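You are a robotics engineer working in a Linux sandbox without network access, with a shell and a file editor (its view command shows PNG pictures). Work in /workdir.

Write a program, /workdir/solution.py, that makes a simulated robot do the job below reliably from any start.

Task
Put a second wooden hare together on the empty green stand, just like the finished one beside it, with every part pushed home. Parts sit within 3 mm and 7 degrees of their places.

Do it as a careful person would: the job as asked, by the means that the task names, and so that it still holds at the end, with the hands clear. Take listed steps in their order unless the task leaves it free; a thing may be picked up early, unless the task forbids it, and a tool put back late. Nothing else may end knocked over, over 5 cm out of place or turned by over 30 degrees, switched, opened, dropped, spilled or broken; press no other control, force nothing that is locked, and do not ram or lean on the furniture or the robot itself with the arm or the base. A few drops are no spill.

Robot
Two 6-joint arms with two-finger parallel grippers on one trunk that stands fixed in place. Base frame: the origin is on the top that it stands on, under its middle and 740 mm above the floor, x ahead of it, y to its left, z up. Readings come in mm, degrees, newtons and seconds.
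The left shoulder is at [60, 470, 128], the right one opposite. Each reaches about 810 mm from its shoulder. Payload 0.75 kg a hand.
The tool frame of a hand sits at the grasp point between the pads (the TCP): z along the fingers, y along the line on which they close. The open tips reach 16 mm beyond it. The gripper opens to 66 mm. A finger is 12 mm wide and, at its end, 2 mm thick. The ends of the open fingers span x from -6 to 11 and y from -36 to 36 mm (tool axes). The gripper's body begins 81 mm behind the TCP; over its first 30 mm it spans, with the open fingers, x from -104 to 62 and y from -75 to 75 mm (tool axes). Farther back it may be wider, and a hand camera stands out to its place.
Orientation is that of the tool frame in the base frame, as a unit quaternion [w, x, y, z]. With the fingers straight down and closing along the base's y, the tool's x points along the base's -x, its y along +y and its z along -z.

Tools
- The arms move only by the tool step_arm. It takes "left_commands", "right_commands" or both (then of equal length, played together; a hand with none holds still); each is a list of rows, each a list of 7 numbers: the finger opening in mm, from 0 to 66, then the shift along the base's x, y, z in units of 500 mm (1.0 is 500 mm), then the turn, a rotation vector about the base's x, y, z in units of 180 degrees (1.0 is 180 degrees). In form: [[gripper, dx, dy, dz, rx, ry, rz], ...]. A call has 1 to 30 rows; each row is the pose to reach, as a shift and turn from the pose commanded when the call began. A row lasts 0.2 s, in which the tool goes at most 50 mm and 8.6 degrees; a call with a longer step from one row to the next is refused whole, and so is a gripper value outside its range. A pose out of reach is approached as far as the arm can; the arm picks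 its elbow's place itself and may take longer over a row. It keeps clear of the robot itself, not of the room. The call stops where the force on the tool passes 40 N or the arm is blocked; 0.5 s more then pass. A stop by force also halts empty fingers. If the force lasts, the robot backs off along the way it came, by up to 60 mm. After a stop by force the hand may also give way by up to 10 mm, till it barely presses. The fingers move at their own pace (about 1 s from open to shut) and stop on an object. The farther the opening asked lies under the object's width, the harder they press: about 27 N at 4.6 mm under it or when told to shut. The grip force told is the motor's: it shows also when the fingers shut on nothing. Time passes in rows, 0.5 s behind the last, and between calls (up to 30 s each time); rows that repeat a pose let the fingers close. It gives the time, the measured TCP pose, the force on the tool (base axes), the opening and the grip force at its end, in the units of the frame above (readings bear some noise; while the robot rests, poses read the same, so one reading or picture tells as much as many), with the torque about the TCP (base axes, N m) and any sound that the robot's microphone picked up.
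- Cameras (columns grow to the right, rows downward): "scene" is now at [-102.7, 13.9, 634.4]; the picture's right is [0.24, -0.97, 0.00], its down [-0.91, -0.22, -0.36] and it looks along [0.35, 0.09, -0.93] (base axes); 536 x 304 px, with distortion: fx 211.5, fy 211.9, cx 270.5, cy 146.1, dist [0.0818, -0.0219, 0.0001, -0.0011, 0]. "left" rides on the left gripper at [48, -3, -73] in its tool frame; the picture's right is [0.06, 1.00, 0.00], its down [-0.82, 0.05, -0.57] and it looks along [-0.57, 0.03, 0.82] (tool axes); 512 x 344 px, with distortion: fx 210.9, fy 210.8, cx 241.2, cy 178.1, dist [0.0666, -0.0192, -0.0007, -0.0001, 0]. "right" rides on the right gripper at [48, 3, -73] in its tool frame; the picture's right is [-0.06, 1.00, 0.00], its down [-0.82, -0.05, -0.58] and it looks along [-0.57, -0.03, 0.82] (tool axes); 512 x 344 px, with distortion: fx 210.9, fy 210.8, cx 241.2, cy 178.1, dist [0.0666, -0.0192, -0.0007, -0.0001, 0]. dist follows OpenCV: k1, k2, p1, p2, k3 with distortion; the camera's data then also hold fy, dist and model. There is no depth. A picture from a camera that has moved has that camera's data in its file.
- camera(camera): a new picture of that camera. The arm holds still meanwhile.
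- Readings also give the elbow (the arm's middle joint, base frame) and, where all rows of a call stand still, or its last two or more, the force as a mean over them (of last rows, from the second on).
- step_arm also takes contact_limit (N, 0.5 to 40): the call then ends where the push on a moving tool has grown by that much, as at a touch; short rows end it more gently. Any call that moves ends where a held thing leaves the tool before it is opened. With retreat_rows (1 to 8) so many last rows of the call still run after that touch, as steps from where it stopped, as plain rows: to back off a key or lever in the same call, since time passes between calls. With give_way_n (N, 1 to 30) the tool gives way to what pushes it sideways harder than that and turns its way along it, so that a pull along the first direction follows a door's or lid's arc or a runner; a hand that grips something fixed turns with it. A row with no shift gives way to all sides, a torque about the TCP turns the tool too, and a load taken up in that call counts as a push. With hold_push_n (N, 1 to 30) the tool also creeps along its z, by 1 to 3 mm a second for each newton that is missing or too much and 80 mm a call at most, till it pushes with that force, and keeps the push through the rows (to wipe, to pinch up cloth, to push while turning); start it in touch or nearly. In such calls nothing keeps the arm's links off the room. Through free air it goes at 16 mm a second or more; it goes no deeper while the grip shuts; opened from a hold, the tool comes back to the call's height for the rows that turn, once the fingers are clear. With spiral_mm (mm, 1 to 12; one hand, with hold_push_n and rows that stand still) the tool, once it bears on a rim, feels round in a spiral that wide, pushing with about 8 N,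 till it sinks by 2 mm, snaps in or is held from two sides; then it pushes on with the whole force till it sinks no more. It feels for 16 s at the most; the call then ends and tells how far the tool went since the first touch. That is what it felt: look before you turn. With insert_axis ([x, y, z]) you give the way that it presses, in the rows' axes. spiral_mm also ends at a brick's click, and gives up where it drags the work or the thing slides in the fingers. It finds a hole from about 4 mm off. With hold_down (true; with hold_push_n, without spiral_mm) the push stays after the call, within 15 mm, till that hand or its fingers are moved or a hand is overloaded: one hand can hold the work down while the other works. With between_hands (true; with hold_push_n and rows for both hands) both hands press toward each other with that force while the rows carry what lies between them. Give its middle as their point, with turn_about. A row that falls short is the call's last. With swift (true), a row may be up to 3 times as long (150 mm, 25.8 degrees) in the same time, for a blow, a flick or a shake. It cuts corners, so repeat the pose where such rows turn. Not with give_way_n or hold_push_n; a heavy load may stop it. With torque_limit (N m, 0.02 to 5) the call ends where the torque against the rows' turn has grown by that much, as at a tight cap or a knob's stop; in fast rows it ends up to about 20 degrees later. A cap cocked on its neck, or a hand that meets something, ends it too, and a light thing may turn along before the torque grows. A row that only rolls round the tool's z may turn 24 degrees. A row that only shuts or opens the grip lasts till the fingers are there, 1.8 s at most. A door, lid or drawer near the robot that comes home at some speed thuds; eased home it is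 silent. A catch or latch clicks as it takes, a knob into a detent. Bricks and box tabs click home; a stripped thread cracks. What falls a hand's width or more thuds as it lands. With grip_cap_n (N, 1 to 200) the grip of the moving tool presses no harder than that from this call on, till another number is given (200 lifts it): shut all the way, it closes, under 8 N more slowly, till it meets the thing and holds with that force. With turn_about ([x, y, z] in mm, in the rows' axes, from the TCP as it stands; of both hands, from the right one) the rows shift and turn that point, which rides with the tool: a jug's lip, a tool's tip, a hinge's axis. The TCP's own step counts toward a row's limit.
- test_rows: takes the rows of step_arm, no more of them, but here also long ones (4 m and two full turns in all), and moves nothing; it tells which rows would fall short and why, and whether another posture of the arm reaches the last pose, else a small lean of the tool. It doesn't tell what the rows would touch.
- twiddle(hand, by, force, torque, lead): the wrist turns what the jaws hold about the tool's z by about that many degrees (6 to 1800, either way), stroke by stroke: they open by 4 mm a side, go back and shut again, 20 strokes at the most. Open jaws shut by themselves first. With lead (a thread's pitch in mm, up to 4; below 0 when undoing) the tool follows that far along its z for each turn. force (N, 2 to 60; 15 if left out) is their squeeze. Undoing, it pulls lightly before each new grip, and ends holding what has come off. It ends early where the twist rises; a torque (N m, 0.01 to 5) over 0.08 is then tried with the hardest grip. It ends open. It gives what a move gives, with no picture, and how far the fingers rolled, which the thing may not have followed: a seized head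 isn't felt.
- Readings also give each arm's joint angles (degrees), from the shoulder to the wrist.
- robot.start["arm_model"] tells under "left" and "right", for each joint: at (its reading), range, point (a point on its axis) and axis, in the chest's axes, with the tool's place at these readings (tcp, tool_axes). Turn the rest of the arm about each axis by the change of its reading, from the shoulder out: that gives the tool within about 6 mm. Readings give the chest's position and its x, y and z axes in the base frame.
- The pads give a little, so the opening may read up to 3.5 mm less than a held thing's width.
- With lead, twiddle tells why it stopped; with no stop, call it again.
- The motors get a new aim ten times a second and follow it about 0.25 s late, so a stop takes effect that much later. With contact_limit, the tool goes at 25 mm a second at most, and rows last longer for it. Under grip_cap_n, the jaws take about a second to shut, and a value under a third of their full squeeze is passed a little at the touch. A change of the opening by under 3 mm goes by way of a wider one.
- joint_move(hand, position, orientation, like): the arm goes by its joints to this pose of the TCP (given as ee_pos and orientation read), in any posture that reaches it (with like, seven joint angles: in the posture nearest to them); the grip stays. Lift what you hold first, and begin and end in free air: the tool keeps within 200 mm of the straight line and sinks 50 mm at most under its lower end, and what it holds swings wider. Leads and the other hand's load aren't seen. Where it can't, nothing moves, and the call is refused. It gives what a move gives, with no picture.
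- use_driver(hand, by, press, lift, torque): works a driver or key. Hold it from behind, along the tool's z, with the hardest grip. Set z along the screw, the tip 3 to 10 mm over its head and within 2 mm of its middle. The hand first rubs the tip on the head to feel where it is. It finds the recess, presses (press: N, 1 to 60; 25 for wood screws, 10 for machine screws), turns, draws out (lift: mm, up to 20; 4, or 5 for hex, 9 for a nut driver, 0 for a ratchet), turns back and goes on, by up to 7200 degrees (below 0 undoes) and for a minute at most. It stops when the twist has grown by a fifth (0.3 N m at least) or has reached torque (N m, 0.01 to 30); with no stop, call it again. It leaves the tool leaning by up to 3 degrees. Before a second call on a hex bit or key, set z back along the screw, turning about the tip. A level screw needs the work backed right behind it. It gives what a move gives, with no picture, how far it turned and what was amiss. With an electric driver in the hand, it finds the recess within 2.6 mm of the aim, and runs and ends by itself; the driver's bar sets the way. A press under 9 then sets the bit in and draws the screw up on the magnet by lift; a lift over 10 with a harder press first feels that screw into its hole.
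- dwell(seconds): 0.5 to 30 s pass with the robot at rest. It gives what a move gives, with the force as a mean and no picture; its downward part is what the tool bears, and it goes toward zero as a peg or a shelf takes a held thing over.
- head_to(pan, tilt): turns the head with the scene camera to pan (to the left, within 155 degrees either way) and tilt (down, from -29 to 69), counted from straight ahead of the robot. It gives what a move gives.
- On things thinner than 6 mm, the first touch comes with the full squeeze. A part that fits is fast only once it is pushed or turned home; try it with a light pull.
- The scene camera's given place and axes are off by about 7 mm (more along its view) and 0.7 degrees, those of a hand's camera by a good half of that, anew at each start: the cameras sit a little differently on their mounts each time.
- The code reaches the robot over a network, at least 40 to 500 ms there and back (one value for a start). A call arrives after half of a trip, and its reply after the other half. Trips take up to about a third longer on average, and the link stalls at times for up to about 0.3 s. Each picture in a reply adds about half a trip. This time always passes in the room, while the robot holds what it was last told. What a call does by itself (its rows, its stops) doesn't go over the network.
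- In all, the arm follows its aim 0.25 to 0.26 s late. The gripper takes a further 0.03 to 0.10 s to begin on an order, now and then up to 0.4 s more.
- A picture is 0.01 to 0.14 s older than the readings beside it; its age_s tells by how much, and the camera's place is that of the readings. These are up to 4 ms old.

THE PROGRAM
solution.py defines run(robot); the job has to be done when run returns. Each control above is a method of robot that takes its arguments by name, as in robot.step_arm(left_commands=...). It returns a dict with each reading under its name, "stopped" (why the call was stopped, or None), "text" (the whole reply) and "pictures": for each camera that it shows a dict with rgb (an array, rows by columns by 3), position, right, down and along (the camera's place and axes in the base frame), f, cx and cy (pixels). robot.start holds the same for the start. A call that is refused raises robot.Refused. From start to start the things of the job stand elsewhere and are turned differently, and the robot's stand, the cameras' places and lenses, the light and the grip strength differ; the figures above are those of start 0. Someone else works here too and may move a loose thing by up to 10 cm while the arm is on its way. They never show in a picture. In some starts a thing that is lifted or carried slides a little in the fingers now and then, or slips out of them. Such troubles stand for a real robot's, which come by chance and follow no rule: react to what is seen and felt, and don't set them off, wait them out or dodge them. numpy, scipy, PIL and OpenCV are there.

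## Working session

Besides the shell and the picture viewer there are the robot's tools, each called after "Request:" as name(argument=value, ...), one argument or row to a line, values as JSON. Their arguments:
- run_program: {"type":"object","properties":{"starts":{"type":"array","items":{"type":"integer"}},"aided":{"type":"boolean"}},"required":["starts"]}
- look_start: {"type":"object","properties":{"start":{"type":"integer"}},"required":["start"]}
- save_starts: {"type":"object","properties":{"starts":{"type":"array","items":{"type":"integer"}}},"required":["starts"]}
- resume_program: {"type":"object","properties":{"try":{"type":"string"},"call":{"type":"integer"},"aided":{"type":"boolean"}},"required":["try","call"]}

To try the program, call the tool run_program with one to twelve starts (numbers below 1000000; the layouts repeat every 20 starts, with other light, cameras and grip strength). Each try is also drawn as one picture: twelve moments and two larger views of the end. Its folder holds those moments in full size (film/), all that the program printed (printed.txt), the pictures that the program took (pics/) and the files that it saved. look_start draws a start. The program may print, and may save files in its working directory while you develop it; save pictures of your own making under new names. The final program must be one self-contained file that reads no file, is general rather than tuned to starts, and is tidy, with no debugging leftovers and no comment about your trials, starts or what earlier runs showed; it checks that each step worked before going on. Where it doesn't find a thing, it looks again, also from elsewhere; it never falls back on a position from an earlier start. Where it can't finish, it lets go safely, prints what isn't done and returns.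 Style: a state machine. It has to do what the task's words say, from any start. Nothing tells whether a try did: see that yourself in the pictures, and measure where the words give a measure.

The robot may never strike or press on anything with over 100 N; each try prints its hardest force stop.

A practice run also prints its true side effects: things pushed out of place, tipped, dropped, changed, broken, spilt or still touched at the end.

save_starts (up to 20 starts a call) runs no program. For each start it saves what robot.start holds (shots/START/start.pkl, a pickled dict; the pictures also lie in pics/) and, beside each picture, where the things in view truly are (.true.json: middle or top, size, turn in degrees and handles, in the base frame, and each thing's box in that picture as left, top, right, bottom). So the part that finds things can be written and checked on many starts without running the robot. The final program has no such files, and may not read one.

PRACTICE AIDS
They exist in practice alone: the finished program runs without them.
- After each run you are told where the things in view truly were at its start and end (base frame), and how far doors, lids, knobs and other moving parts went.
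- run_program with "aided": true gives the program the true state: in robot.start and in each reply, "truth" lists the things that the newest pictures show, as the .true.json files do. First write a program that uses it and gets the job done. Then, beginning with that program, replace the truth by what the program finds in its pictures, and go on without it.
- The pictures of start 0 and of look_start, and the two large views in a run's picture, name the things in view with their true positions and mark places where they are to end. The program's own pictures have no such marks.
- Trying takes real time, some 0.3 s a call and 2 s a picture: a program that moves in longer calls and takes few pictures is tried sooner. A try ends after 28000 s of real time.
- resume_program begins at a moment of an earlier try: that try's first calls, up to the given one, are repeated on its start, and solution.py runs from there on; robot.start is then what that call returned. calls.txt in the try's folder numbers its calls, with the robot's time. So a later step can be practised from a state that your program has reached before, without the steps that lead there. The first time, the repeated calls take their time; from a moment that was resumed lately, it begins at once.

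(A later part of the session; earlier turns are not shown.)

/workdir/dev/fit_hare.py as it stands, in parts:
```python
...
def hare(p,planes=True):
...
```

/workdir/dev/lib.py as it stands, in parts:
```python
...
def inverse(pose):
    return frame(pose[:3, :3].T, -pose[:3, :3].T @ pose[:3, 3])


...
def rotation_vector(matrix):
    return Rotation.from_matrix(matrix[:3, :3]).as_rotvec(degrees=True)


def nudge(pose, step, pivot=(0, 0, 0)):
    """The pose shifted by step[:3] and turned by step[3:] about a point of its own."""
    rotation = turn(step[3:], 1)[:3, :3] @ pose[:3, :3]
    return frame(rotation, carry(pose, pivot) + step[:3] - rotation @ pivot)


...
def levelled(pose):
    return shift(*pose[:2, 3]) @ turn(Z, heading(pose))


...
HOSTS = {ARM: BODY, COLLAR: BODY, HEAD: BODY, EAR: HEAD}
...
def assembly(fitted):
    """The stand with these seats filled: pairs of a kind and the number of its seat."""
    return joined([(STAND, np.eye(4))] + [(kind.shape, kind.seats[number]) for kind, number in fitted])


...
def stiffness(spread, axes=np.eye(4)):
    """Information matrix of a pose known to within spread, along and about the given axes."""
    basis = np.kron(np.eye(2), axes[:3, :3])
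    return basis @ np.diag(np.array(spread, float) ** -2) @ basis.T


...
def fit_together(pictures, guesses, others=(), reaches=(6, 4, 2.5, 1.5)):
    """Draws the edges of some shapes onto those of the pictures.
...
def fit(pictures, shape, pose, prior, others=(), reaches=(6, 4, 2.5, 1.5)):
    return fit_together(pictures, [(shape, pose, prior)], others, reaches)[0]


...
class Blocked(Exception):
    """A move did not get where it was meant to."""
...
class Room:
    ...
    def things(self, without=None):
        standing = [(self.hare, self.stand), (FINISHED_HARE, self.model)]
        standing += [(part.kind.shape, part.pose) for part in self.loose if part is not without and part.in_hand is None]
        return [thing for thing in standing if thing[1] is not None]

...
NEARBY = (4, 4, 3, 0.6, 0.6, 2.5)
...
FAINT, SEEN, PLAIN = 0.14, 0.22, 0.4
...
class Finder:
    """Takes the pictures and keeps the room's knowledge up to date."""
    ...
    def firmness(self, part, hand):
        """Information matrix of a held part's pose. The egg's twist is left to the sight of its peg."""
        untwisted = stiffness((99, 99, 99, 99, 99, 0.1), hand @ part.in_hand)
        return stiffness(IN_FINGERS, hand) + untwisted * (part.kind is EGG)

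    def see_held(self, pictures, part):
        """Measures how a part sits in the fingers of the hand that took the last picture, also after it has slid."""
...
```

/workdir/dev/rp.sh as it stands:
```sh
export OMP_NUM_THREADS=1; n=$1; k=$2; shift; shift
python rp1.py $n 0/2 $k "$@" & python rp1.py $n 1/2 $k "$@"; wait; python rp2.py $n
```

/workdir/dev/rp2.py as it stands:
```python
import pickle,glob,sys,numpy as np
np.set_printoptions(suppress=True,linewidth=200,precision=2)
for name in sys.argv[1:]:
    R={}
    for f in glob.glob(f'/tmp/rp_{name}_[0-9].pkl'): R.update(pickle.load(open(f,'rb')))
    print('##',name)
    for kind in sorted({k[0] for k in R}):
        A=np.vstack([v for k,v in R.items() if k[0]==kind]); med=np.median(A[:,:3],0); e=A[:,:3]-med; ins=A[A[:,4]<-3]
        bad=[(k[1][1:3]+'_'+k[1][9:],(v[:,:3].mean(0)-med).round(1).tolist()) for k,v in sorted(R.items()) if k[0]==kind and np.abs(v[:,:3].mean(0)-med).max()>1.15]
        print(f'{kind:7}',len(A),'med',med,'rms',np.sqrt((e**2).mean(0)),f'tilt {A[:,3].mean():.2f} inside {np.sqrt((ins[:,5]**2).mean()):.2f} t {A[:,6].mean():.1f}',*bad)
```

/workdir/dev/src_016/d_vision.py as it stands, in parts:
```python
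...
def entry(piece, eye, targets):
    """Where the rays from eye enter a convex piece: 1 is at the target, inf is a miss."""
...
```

```bash
cd /workdir/dev; export OMP_NUM_THREADS=1; cat > pA.py <<'EOF'
def upright(pose,pivot):
    return nudge(pose, np.r_[0,0,0,rotation_vector(levelled(pose)@inverse(pose))], pivot)
_watch=Finder.watch
def watch(self,arm,w):
    self.room.stand=upright(self.room.stand,self.room.hare.middle); return _watch(self,arm,w)
Finder.watch=watch
EOF
cat > pB.py <<'EOF'
def see_seat(self, arm, watcher, number):
        room, part, pictures = self.room, arm.load, self.watch(arm, watcher)
        self.see_held(pictures, part)
        host, others = HOSTS.get(part.kind), room.things()[1:]
        if len(pictures)>1:
            guesses = [(room.hare, upright(room.stand,room.hare.middle), stiffness(NEARBY)), (part.kind.shape, part.pose, self.firmness(part, arm.hand))]
            whole, held = fit_together(pictures, guesses, others, (6,4,2.5,1.5))
            for picture in pictures[:-1]:
                pose=fit([picture],room.hare,room.stand,stiffness(NEARBY),others+[(part.kind.shape,part.pose)],(2,1.5)).pose
                picture.pose=whole.pose@inverse(pose)@picture.pose
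            room.stand,part.pose=whole.pose,held.pose
        if host:
            others.append((assembly([entry for entry in room.fitted if entry[0] is not host]), room.stand))
        shape, place = (host.shape, host.seats[0]) if host else (room.hare, np.eye(4))
        guesses = [(shape, room.stand @ place, stiffness((1, 1, 1, 0.5, 0.5, 3 if host else 0.5))),
                   (part.kind.shape, part.pose, self.firmness(part, arm.hand))]
        base, held = fit_together(pictures, guesses, others, (3, 2, 1.5))
        if min(base.score, held.score) < FAINT:
            raise Blocked(f"lost sight of the {part.kind.name} or its seat")
        part.pose, part.in_hand = held.pose, inverse(arm.hand) @ held.pose
        return base.pose @ inverse(place) @ part.kind.seats[number]
Finder.see_seat=see_seat
EOF
bash rp.sh A collar pA.py; bash rp.sh B collar pA.py pB.py; grep -n "collar" ../runs/035_start28/log.txt | head -8
```

```text
## A
collar  102 med [ 1.5  -0.01  0.02] rms [0.51 0.64 1.24] tilt 0.46 inside 0.80 t 0.6 ('35_105', [-0.1, -0.2, 1.4]) ('35_107', [-0.7, 0.4, 1.2]) ('35_28', [0.4, -0.7, -3.3])
## B
collar  102 med [ 1.48 -0.03  0.05] rms [0.5  0.64 0.94] tilt 0.40 inside 0.55 t 0.8 ('35_105', [-0.1, -0.2, 1.4]) ('35_107', [-0.6, 0.4, 1.2])
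15:[83]    identify collar at [ 152. -308.   18.] [ 153.5 -312.8    8.7] h-170.1 t18.1 0.72/171 pic[31, 32] 3.3s
325:[448]   -> collar [ 153.5 -312.8    8.7] h-170.1 t18.1 right w 30 open 37 cost 2.8 6.2 z [-0.23  0.19 -0.95]
326:[448] == pick t=1044 cpu=526 collar
332:[459] == carry t=1062 cpu=528 collar
334:[459] == approach t=1062 cpu=528 collar
341:[465] == line_up t=1078 cpu=532 collar
347:[468] == enter t=1080 cpu=533 collar
360:[485] == push_home t=1095 cpu=535 collar
```

```bash
cd /workdir/dev; export OMP_NUM_THREADS=1; time bash rp.sh base all; grep -n "ear" ../runs/035_start103/log.txt | sed -n 1,14p | cut -c1-200
```

```text
## base
arm     186 med [ 0.29 -0.08  0.01] rms [0.55 0.48 0.47] tilt 0.51 inside 0.55 t 0.4
body    95 med [-0.65  0.31  0.83] rms [1.17 0.57 0.51] tilt 0.45 inside 0.56 t 0.6 ('26_7', [-1.2, -0.4, -0.2]) ('35_112', [2.4, 0.8, -0.1])
collar  102 med [ 1.54  0.03 -0.01] rms [0.57 0.76 1.31] tilt 0.74 inside 0.75 t 0.5 ('35_105', [-0.2, -0.2, 1.4]) ('35_107', [-0.7, 0.4, 1.2]) ('35_116', [0.8, 1.4, -1.1]) ('35_28', [0.3, -0.8, -3.5])
ear     180 med [-1.21 -0.09 -0.04] rms [0.48 0.53 0.42] tilt 0.40 inside 0.68 t 0.5
egg     101 med [0.1  0.2  0.72] rms [0.58 0.47 0.52] tilt 0.30 inside 0.68 t 0.5
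feet    95 med [ 0.15 -0.01  0.55] rms [0.4  0.4  0.56] tilt 0.39 inside 0.40 t 0.3
head    90 med [1.54 0.09 0.01] rms [0.56 0.51 0.53] tilt 0.33 inside 0.59 t 0.6 ('35_28', [0.2, 0.1, 1.2])
2:[55]    identify ear at [149. 182.  40.] [149.8 181.5  19.2] h-0.5 t0.5 0.72/122 pic[20, 21] 4.2s
4:[60]    identify ear at [150. 130.  40.] [149.1 130.   19.4] h-0.6 t0.0 0.70/108 pic[22, 23] 3.0s
521:[704]   -> ear [149.1 130.   19.4] h0.6 t0.0 left w 6 open 24 cost 0.0 0.0 z [ 0.   -0.26 -0.97]
522:[704] == pick t=1552 cpu=572 ear
529:[719] == carry t=1572 cpu=573 ear
531:[719] == approach t=1572 cpu=573 ear
538:[723] == line_up t=1585 cpu=579 ear
544:[726] == enter t=1588 cpu=580 ear
557:[748] == push_home t=1611 cpu=581 ear
565:[758] == check t=1624 cpu=582 ear
568:[760]    judge ear 0 out -0.63 0.84/108 pic[214, 213] 0.8s
571:[764]   -> ear [149.7 181.7  19.2] h0.6 t0.0 right w 6 open 24 cost 0.2 0.0 z [-0.01  0.5  -0.87]
572:[764] == pick t=1642 cpu=589 ear
579:[781] == carry t=1666 cpu=591 ear
real	3m52.677s
user	6m59.240s
sys	0m3.403s
```

```bash
cd /workdir/dev; export OMP_NUM_THREADS=1; awk -F'[][]' '($2>=764 && $2<=830) ' ../runs/035_start103/log.txt | cut -c1-210; python ov.py 4 035_start103 219 220 221 222 223 224 225 226
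```

```text
[764]   stock pic 215 lost [] missing []
[764]   -> ear [149.7 181.7  19.2] h0.6 t0.0 right w 6 open 24 cost 0.2 0.0 z [-0.01  0.5  -0.87]
[764] == pick t=1642 cpu=589 ear
[767]    loose True [-0.14  1.21 -0.14  0.    0.   -0.  ] 0.68/84 pic[216]
[769]    loose True [-0.23 -0.03 -0.58  0.    0.    0.  ] 0.63/105 pic[217]
[774]    creep left -1.0 strain [0. 0. 0.] calls 5 F [-1.6 -7.6 -0.2]
[775]    grip 0.0 -> 4.9
[780]    creep left 0.3 strain [-0.   -0.    0.03] calls 5 F [-0.6 -8.5 -0.3]
[781]    held [-0.22 -0.07 -0.75 -1.76 -1.03 -0.46] 0.66/113 pic[218] w4.9 0.1s
[781] == carry t=1666 cpu=591 ear
[781]   -> (1, 0) False
[781] == approach t=1666 cpu=591 ear
[783]    watcher (array([-24., 155.,  99.]), 'own', array([ -2., -76., 100.])) 1.3s
[785]    hare [ 0.52 -0.97  0.69  0.06 -0.24 -0.83] 0.49/234 pic[219] 0.5s
[785]    hare [ 0.6  -1.21 -1.46 -0.25  0.07  1.29] 0.62/267 pic[220] 0.3s
[785]    held [ 0.35 -0.03 -0.17 -0.06  0.58  0.02] 0.65/133 pic[220, 219] w4.9 0.1s
[785]    joint base 0.54/242 [ 0.02  0.1  -0.    0.02 -0.05  0.08] held 0.63/134 1.5s
[785]   sight out 26.54 aside [ 1.17 -0.41  0.  ] turn [-0.87  0.46  0.22]
[785] == line_up t=1675 cpu=595 ear
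[788]    hare [ 0.25 -0.76 -0.94 -0.16 -0.16  0.29] 0.53/158 pic[221] 0.4s
[788]    hare [ 0.64 -0.49 -0.35 -0.06  0.17  0.73] 0.60/275 pic[222] 0.3s
[788]    held [ 0.03  0.05 -0.31  0.04 -0.89  0.39] 0.61/162 pic[222, 221] w4.9 0.1s
[788]    joint base 0.55/230 [ 0.1   0.07 -0.05  0.02 -0.06 -0.52] held 0.55/162 1.3s
[788]   sight out 29.90 aside [-1.03  0.89  0.  ] turn [ 1.52  0.07 -0.01]
[791]    hare [-0.28 -0.29  0.19 -0.13  0.06  0.07] 0.53/200 pic[223] 0.5s
[791]    hare [ 0.97 -0.4  -0.72  0.08  0.14  0.86] 0.62/267 pic[224] 0.3s
[791]    held [ 0.3   0.03 -0.06  0.03 -0.34  0.19] 0.66/147 pic[224, 223] w4.9 0.1s
[791]    joint base 0.55/243 [ 0.05  0.04 -0.02  0.05 -0.06 -0.29] held 0.60/146 1.5s
[791]   sight out 25.85 aside [ 0.04 -1.16  0.  ] turn [ 0.89 -0.1  -0.46]
[791] == enter t=1683 cpu=597 ear
[796]    thread -6 2356:13.1/0.6/F-1 256:11.7/0.8/F2 2456:8.7/1.5/F1 2456:7.9/0.5/F2 26:6.1/0.6/F1 strain 0.4
[798]    hare [-0.26 -0.73  0.12 -0.24  0.08 -0.49] 0.53/212 pic[225] 0.6s
[798]    hare [ 1.25  0.23 -1.28  0.31  0.16  1.62] 0.62/258 pic[226] 0.3s
[798]    held [ 0.27  0.03  0.13 -0.05  0.04  0.13] 0.64/140 pic[226, 225] w4.9 0.1s
[798]    joint base 0.56/255 [-0.   -0.03  0.06  0.04 -0.07 -0.06] held 0.60/138 1.5s
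[798]   sight out 16.47 aside [-0.64  0.09  0.  ] turn [-0.56  0.13  0.94]
[811]    thread 4.5 46:4.1/1.5/F0 456:5.0/1.1/F1 235:1.3/1.8/F1 456:1.5/0.7/F1 236:3.1/0.9/F0 456:3.3/0.7/F-0 456:3.5/0.5/F-1 2:1.0/1.5/F0 46:2.0/0.5/F-1 456:2.8/2.9/F0 2:0.5/2.5/F0 2:-0.7/2.7/F2 2:-0.8/3.0/F4 
[813]    hare [-0.05 -0.42  0.42 -0.23  0.1  -0.16] 0.55/274 pic[227] 0.4s
[813]    hare [ 1.14  0.75 -2.75  0.41  0.24  2.19] 0.62/247 pic[228] 0.3s
[813]    held [ 0.17 -0.27 -0.08  0.61  1.1  -0.07] 0.57/120 pic[228, 227] w4.9 0.1s
[813]    joint base 0.55/259 [-0.13  0.12 -0.19 -0.02  0.02  0.6 ] held 0.56/123 1.1s
[813]   sight out 10.13 aside [2.74 0.62 0.  ] turn [-0.99 -0.93 -1.36]
[816]    thread 4.5 456:-1.0/0.8/F4 456:-0.9/0.3/F5 2:-0.9/0.3/F6 strain 5.3
[818]    hare [ 0.46  0.46 -0.06  0.22 -1.05  1.69] 0.51/251 pic[229] 0.6s
[818]    hare [ 0.72  0.62 -2.85  0.43  0.57  0.46] 0.62/248 pic[230] 0.3s
[818]    held [ 0.05  0.3  -0.15 -0.36 -1.25  0.29] 0.55/132 pic[230, 229] w4.9 0.1s
[818]    joint base 0.58/244 [-0.06 -0.06  0.04 -0.05 -0.03  0.56] held 0.55/127 1.5s
[818]   sight out 10.05 aside [1.98 1.32 0.  ] turn [ 0.8   0.97 -1.13]
[820] == line_up t=1718 cpu=602 ear
[823]    hare [-0.38  0.97 -0.66  0.33  0.87  0.86] 0.53/164 pic[231] 0.3s
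[823]    hare [ 1.16 -0.18 -2.44  0.33  0.2  -0.36] 0.63/264 pic[232] 0.2s
[823]    held [-0.55 -0.05 -0.08  0.06 -1.77 -0.38] 0.63/157 pic[232, 231] w4.9 0.1s
[823]    joint base 0.56/236 [ 0.01  0.02  0.05 -0.01 -0.03 -0.09] held 0.56/165 1.1s
[823]   sight out 25.58 aside [-2.77  3.12  0.  ] turn [ 2.02 -1.01  0.48]
[823] == enter t=1719 cpu=603 ear
[827]    thread -6 2346:12.6/0.4/F1 2456:11.1/1.1/F0 236:8.3/0.4/F-1 2:5.8/0.3/F-0 strain 0.0
[829]    hare [-0.32 -0.02  0.04  0.14  0.13 -0.8 ] 0.52/201 pic[233] 0.3s
[829]    hare [ 1.41 -0.27 -2.8   0.16  0.14  0.52] 0.60/265 pic[234] 0.1s
[829]    held [ 0.36 -0.    0.08 -0.03  1.27  0.26] 0.57/145 pic[234, 233] w4.9 0.1s
[829]    joint base 0.55/260 [-0.02 -0.03  0.04 -0.01 -0.06 -0.02] held 0.55/146 0.8s
[829]   sight out 16.33 aside [-0.06 -1.71  0.  ] turn [-1.97 -1.25  0.12]
```

View /workdir/v/a.png

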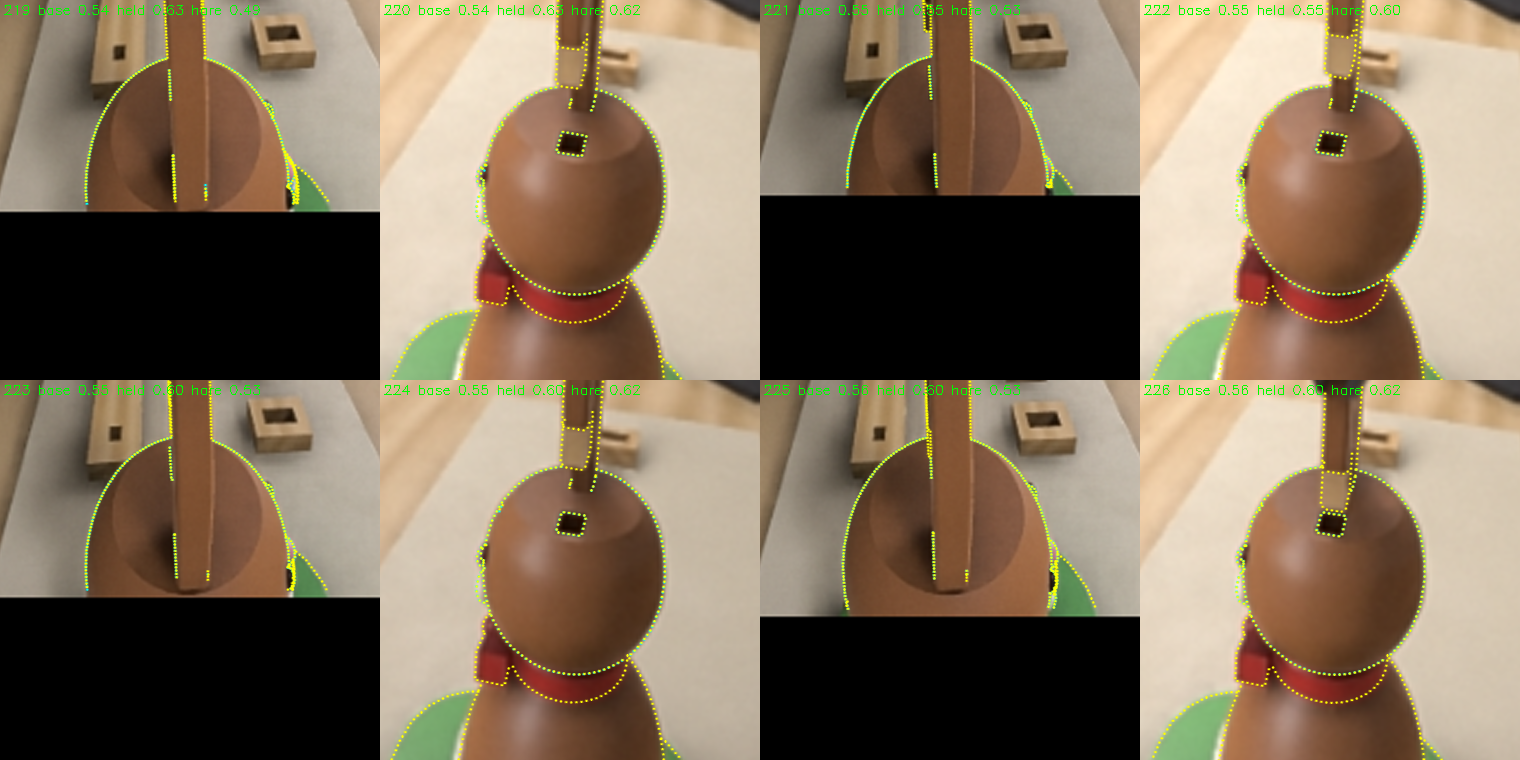

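```bash
cd /workdir/dev; export OMP_NUM_THREADS=1; for r in 026_start20 026_start23 026_start25 026_start26 026_start32 035_start100 035_start103 035_start105 035_start112 035_start116 035_start23; do echo "## $r"; awk '/-> body/{f=1} f{print} /== carry|== recover/{f=0}' ../runs/$r/log.txt | grep -E "\-> body|creep|grip|held|PRINT" | sed -E 's/ +/ /g; s/strain \[[^]]*\]//; s/pic\[[0-9]*\].*//; s/open [0-9.]+ cost//' | awk '/-> body/{printf "\n"} {printf "%s |", $0}' | sed -E 's/\| ?\[[0-9]+\]/|/g' | cut -c1-260; echo; done
```

```text
## 026_start20

[318] -> body [ 325. -247. 28.1] h101.7 t96.2 right w 54  8.0 0.5 z [-0.56 -0.28 -0.78] | creep left 0.4  calls 5 F [ 6.1 3.2 -1.1] | grip 0.0 -> 53.0 | held [-0.27 0.11 0.24 -0.25 0.14 -0.52] 0.56/347 0.48/370  |
[356] -> body [328.6 -73.1 -0.5] h90.7 t0.8 right w 44  0.0 0.0 z [-0.02 0.26 -0.97] | creep left 0.4  calls 4 F [ 0.5 -1.9 1.3] | grip 0.0 -> 43.3 | held [-0.51 0.14 0.25 0.23 -0.58 0.07] 0.51/309 0.40/357  |

## 026_start23

[228] -> body [ 41. -177. 28.3] h-37.2 t96.1 right w 44  4.0 1.6 z [ 0.44 -0.03 -0.9 ] | creep left -0.8  calls 4 F [-0.3 0.3 1.2] | grip 0.0 -> 43.5 | held [-0.02 -0.01 0.24 -0.08 -0.07 -0.1 ] 0.56/369 0.40/389  |
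[258] -> body [319.3 42.9 29.7] h151.6 t96.3 right w 44  2.2 0.0 z [-0.32 0.5 -0.8 ] | creep left -0.2  calls 4 F [-0.8 -2.8 1.6] | grip 0.0 -> 43.8 | held [ 1.35 0.74 -0.8 2.81 -0.93 1.54] 0.49/387 0.36/411  |
[286] -> body [337.1 -74.9 -0.6] h0.9 t0.1 right w 44  0.0 0.0 z [ 0.26 0. -0.97] | creep left 0.0  calls 4 F [0.5 1.4 2.2] | grip 0.0 -> 43.2 | held [ 0.01 0.03 0.18 0.18 -0.72 -0.11] 0.41/324 0.35/372  |

## 026_start25

[235] -> body [328.7 84.7 22.3] h93.0 t90.1 left w 54  6.2 0.6 z [-0.7 -0.22 -0.68] | creep left 0.4  calls 4 F [ 5.7 -4.5 -2.1] | grip 0.0 -> 51.9 | held [-0.04 -0.42 -0.13 -0.86 0.01 -0.01] 0.42/307 0.41/310  |

## 026_start26

[222] -> body [ 95. 143.8 -0.7] h-138.9 t0.4 left w 44  0.0 0.0 z [-0.2 -0.17 -0.96] | creep left -1.2  calls 4 F [-0.2 0.8 1.4] | grip 0.0 -> 43.1 | held [ 0.09 -0.09 -0.12 -0.23 -0.54 -0.17] 0.39/339 0.39/339 0.39/338 0.22/332 0.29/389  |

## 026_start32

[220] -> body [ 76.4 -195.2 30.7] h74.8 t96.0 right w 44  6.2 0.0 z [ 0.07 0.27 -0.96] | creep left -0.5  calls 4 F [-0.4 -0.7 1.5] | grip 0.0 -> 43.3 | held [-0.17 0.07 -0.02 0.14 -0.04 -0.11] 0.53/407 0.35/413  |
[249] -> body [211.2 -56.5 33.9] h146.3 t91.3 left w 44  2.2 0.1 z [-0.76 -0.43 -0.48] | creep left -0.1  calls 4 F [-1.1 1.4 0.4] | grip 0.0 -> 44.1 | held [ 0.24 0.23 0.01 0.3 -5.41 -2.96] 0.31/297 0.26/285 0.44/308 0.31/296 0.47/284  |

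## 035_start100

[233] -> body [ 323.9 -247.6 28.1] h101.7 t96.1 right w 54  8.0 0.5 z [-0.56 -0.28 -0.78] | creep left -0.0  calls 5 F [ 4.7 3.4 -1. ] | grip 0.0 -> 52.9 | held [ 0.16 0.13 0.39 -0.59 -0.5 -0.77] 0.57/342 0.48/365  |
[263] -> body [ 330.8 -114.5 -0.4] h59.9 t0.2 right w 44  0.0 0.0 z [ 0.13 0.22 -0.97] | creep left -0.6  calls 4 F [-0.7 0.5 0.9] | grip 0.0 -> 43.2 | held [-0.35 0.04 0.1 0.07 -0.71 0.13] 0.44/320 0.35/367  |

## 035_start103

[227] -> body [ 41.6 -177.8 28.8] h-36.0 t96.3 right w 44  4.0 1.6 z [ 0.44 -0.02 -0.9 ] | creep left -0.4  calls 4 F [-0.8 1.2 2.3] | grip 0.0 -> 43.5 | held [-0.13 0. 0.2 0.26 -0.08 0.09] 0.66/390 0.45/411  |
[256] -> body [ 296.7 -140.8 29.5] h151.7 t96.0 right w 44  2.2 0.0 z [-0.52 0.28 -0.81] | creep left -0.3  calls 5 F [0.7 1.4 0.1] | grip 0.0 -> 45.6 | held [ 0.62 -1.02 -0.36 -1.16 0.72 -0.01] 0.35/413 0.35/413 0.35/413 0.24/396 0.33/438  |
[285] -> body [330.4 48.8 0.8] h89.4 t0.3 left w 44  0.0 0.0 z [ 0.01 0.26 -0.96] | creep left -0.5  calls 2 F [ 0.9 -1.6 1. ] | grip 0.0 -> 43.5 | held [ 0.03 -0.08 0.18 -0.4 -0.6 0.02] 0.51/339 0.40/391  |
[304] -> body [327.4 30.9 29.2] h101.1 t96.0 left w 54  8.0 0.0 z [-0.53 -0.48 -0.69] | creep left -0.1  calls 3 F [ 2.4 -1.6 0.4] | grip 0.0 -> 51.3 | held [ 0.24 -0.04 1.49 0.37 -0.07 0.32] 0.49/354 0.43/380  |
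[332] -> body [ 336.6 -118. -0.3] h-30.7 t0.2 right w 44  0.0 0.0 z [ 0.22 -0.13 -0.97] | creep left 0.5  calls 4 F [0.4 1.7 1.5] | grip 0.0 -> 43.2 | held [-0.34 -0.01 0.03 0.05 -0.35 0.03] 0.54/332 0.44/381  |

## 035_start105

[218] -> body [329.4 84.9 22. ] h93.0 t90.0 left w 54  6.2 0.7 z [-0.7 -0.22 -0.68] | creep left -1.2  calls 4 F [ 7.8 -4.5 -2.4] | grip 0.0 -> 51.7 | held [-0.13 0.12 -0.09 -0.01 -0.28 0.33] 0.45/288 0.43/295  |

## 035_start112

[227] -> body [ 76.2 -194.9 29.2] h74.8 t96.1 right w 44  6.2 0.1 z [ 0.07 0.27 -0.96] | creep left 0.1  calls 5 F [-0.1 0.5 1.8] | grip 0.0 -> 43.3 | held [ 0.21 -0.13 0.48 -0.4 0.26 0.26] 0.60/369 0.42/379  |
[256] -> body [ 319.3 -107.1 27.1] h-77.1 t91.3 left w 44  2.2 1.2 z [-0.42 -0.77 -0.48] | creep left -0.8  calls 5 F [-3.4 3. 1. ] | grip 0.0 -> 44.8 | held [-2.03 0.63 0.6 -0.58 -4.6 -0.61] 0.33/326 0.35/327 0.32/318 0.31/298 0.37/303  |

## 035_start116

[234] -> body [ 195.9 -321.9 20.8] h25.4 t90.4 right w 54  8.0 3.7 z [-0.42 0.36 -0.83] | creep left -0.6  calls 5 F [-0.7 -0.1 1.4] | grip 0.0 -> 51.6 | STOPPED stopped in row 5 (right hand): the held thing left the tool; the commanded pose is now the measure
[254] -> body [ 189.3 -302.6 20.2] h16.6 t90.3 right w 54  10.2 0.0 z [-0.32 0.18 -0.93] | creep left 0.2  calls 4 F [1. 0.6 3.1] | grip 0.0 -> 51.8 | STOPPED stopped in row 5 (right hand): the held thing left the tool; the commanded pose is now the measured o
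[273] -> body [ 176.3 -288.7 20.7] h15.8 t90.3 right w 54  12 0.0 z [ 0.06 -0.25 -0.97] | creep left -0.9  calls 5 F [1.2 0.5 1.3] | grip 0.0 -> 53.0 | held [-0.19 0.12 -0.07 -0.34 0.05 -0.3 ] 0.56/375 0.54/359  |
[301] -> body [ 72.1 -124.6 22.4] h120.3 t90.2 left w 54  6.2 0.0 z [-0.52 -0.51 -0.68] |
[313] -> body [ 53.3 -72.6 22.7] h123.3 t90.0 left w 54  6.2 1.9 z [-0.48 -0.55 -0.68] | creep left 0.2  calls 4 F [-1.4 3.5 1.4] | grip 0.0 -> 51.6 | STOPPED stopped in row 6 (left hand): the held thing left the tool; the commanded pose is now the measured on
[334] -> body [ 24. -74.3 22.3] h102.8 t90.5 left w 54  6.2 5.0 z [-0.66 -0.33 -0.68] | creep left -0.5  calls 4 F [-0.6 3.3 0.7] | grip 0.0 -> 51.8 | held [ 0.3 -0.32 -0.18 -0.61 0.27 -0.19] 0.32/313 0.32/312 0.21/302 0.15/310 0.32/322  |
[358] -> body [ 129.8 -128.6 21.4] h117.1 t90.1 right w 54  6.2 1.1 z [ 0.71 0.16 -0.68] | creep left 0.1  calls 4 F [-1.3 0.7 0.9] | grip 0.0 -> 51.4 | held [-0.24 0.07 0.28 0.01 -0.06 0.16] 0.44/286 0.43/294  |

## 035_start23

[226] -> body [ 42.7 -177.5 29.6] h-34.3 t96.7 right w 44  4.0 1.6 z [ 0.44 -0.02 -0.9 ] | creep left -0.3  calls 4 F [-0.5 -0.4 1.3] | grip 0.0 -> 43.5 | held [ 0.02 0.06 0.36 0.31 0.08 -0.01] 0.56/364 0.41/385  |
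[261] -> body [ 114.9 -168.9 34.7] h113.1 t95.8 right w 44  2.2 0.0 z [-0.59 0.2 -0.78] | creep left -0.8  calls 5 F [0.6 0.6 1.5] | grip 0.0 -> 43.5 | held [ 0.08 -0.01 0.03 0. 0.35 0. ] 0.62/370 0.44/393  |
[290] -> body [ 338.5 -156. 0.3] h0.6 t0.6 right w 44  0.0 0.0 z [ 0.27 0. -0.96] | creep left -0.4  calls 4 F [ 0.1 -0.8 0. ] | grip 0.0 -> 43.2 | held [ 0.27 0.04 -0.21 0.31 -0.53 0.38] 0.44/324 0.38/372  |
```

```bash
cd /workdir/dev; export OMP_NUM_THREADS=1; awk -F'[][]' '($2>=376 && $2<=500) ' ../runs/035_start103/log.txt | grep -E "\->|creep|grip|loose|PRINT|STOP|identify" | cut -c1-190; echo; awk -F'[][]' '($2>=350 && $2<=470) ' ../runs/035_start23/log.txt | grep -E "\->|creep|grip|loose|PRINT|STOP|identify" | cut -c1-190
```

```text
[382]   -> arm [ 223.6 -351.1    8.9] h-55.6 t88.6 right w 9 open 27 cost 5.8 24.3 z [ 0.07  0.75 -0.66]
[384]    loose True [-0.68 -0.27 -0.2   0.02  0.89 -0.51] 0.49/104 pic[113]
[386]    loose True [-0.03  0.09 -0.32  0.02  0.19  0.01] 0.48/110 pic[114]
[389]    creep left 36.8 strain [ 0.65  7.86 -6.96] calls 3 F [ 0.6 -0.4  1.7]
[389] PRINT Setback: the fingers did not get round the arm
[394]   -> arm [  78.7 -115.    31.2] h-67.1 t0.3 right w 17 open 35 cost 0.0 0.0 z [-0.46 -0.19 -0.87]
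[397]    loose True [-0.35  0.79  0.56 -0.19  0.43 -0.38] 0.66/87 pic[116]
[399]    loose True [ 0.42  0.39  0.09 -0.04  0.41 -0.25] 0.69/99 pic[117]
[404]    creep left -0.8 strain [0. 0. 0.] calls 5 F [0.3 2.6 1.5]
[405]    grip 0.0 -> 16.3
[407]   -> (1, 0) False
[435]    creep left 0.1 strain [-0.01  0.36  0.  ] calls 3 F [-0.9 -5.2  0. ]
[438]    grip 32.3 -> 32.5
[446]   -> arm [ 222.8 -351.3    8.3] h-94.9 t88.6 right w 21 open 39 cost 10.0 31.8 z [ 0.04  0.48 -0.88]
[448]    loose True [ 0.17  1.06 -0.07  0.23  0.1   0.09] 0.37/113 pic[132]
[450]    loose True [-0.19 -0.07  0.   -0.01  0.03  0.04] 0.37/113 pic[133]
[462]    creep left 13.9 strain [ 0.42  5.47 -9.98] calls 12 F [1.2 0.7 2.4]
[462] PRINT Setback: the fingers did not get round the arm
[467]   -> arm [ 222.8 -350.3    8.2] h-101.8 t88.8 right w 9 open 27 cost 5.8 35.2 z [ 0.06  0.75 -0.66]
[469]    loose True [ 0.17 -0.12  0.09  0.02 -0.05  0.02] 0.46/102 pic[135]
[471]    loose True [ 0.03 -0.12  0.06 -0.01 -0.05  0.01] 0.46/102 pic[136]
[474]    creep left 43.8 strain [ 0.7   8.78 -7.7 ] calls 3 F [0.2 0.  1.6]
[474] PRINT Setback: the fingers did not get round the arm
[479]   -> arm [ 223.  -350.6    8.4] h-96.8 t88.8 right w 9 open 27 cost 12 0.0 z [-0.02 -0.28 -0.96]
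[481]    loose True [ 0.08 -0.93  0.45 -0.15 -0.01 -0.02] 0.42/116 pic[138]
[483]    loose True [-0.34 -0.12  0.09  0.02  0.05  0.2 ] 0.47/143 pic[139]
[487]    creep left -0.5 strain [-0.   -0.05 -0.18] calls 4 F [0.8 1.2 1.6]
[488]    grip 0.0 -> 7.8
[490]   -> None [333.7 -86.9   8.6] h-90.0 t90.0
[499]    creep left 12.6 strain [ 0.    0.   -2.98] calls 6 F [ 1.6  4.  12.9]

[356]   -> arm [ 223.5 -351.1    8.7] h-114.8 t88.0 right w 9 open 27 cost 5.8 20.6 z [ 0.05  0.74 -0.67]
[358]    loose True [-0.64  0.61 -0.62  0.29 -0.92  0.17] 0.34/95 pic[103]
[360]    loose True [-0.09  0.34 -0.18  0.31  0.05  0.02] 0.38/100 pic[104]
[363]    creep left 38.9 strain [ 0.67  8.78 -7.76] calls 3 F [-0.5 -0.8  1.9]
[363] PRINT Setback: the fingers did not get round the arm
[368]   -> arm [  78.  -114.7   31.2] h-67.6 t0.6 right w 17 open 35 cost 0.0 0.0 z [-0.46 -0.2  -0.86]
[371]    loose True [ 0.08  0.32 -0.36  0.07  0.34 -0.22] 0.53/83 pic[106]
[373]    loose True [ 0.34  0.28  0.07 -0.06  0.34  0.02] 0.56/97 pic[107]
[378]    creep left -0.8 strain [0. 0. 0.] calls 5 F [-1.7 -2.1  0.1]
[379]    grip 0.0 -> 16.3
[381]   -> (1, 0) False
[409]    creep left -0.3 strain [-0.  0. -0.] calls 3 F [-1.1 -5.7 -0.2]
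[412]    grip 32.3 -> 32.3
[420]   -> arm [ 222.8 -350.2    7.8] h-91.2 t88.6 right w 21 open 39 cost 10.0 30.4 z [ 0.04  0.48 -0.88]
[422]    loose True [ 1.14  1.3   0.11 -0.16 -0.04 -0.14] 0.28/106 pic[122]
[424]    loose True [-0.06 -0.3  -0.04  0.01 -0.02 -0.11] 0.28/107 pic[123]
[434]    creep left 15.2 strain [ 0.4   4.73 -8.75] calls 10 F [ 0.7 -0.2  2.2]
[434] PRINT Setback: the fingers did not get round the arm
[439]   -> arm [ 223.9 -349.2    7.9] h-89.2 t88.5 right w 9 open 27 cost 5.8 35.3 z [ 0.06  0.75 -0.66]
[441]    loose True [-0.53 -0.08 -0.18  0.31  0.07  0.03] 0.38/95 pic[125]
[443]    loose True [-0.11 -0.13 -0.06  0.14 -0.1   0.08] 0.40/95 pic[126]
[446]    creep left 44.7 strain [ 0.71  8.93 -7.81] calls 3 F [ 0.3 -0.4  1.8]
[446] PRINT Setback: the fingers did not get round the arm
[451]   -> arm [ 223.2 -349.4    7.6] h-87.1 t88.9 right w 9 open 27 cost 12 0.0 z [-0.02 -0.28 -0.96]
[453]    loose True [-0.29 -2.68  0.16 -0.14 -0.28 -0.13] 0.33/104 pic[128]
[455]    loose True [-0.09  0.3   0.49  0.02  0.26 -0.01] 0.49/125 pic[129]
[459]    creep left -0.1 strain [0. 0. 0.] calls 4 F [0.7 1.1 1.9]
[460]    grip 0.0 -> 7.7
[462]   -> None [  71.1 -112.4    8.6] h30.0 t90.0
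```

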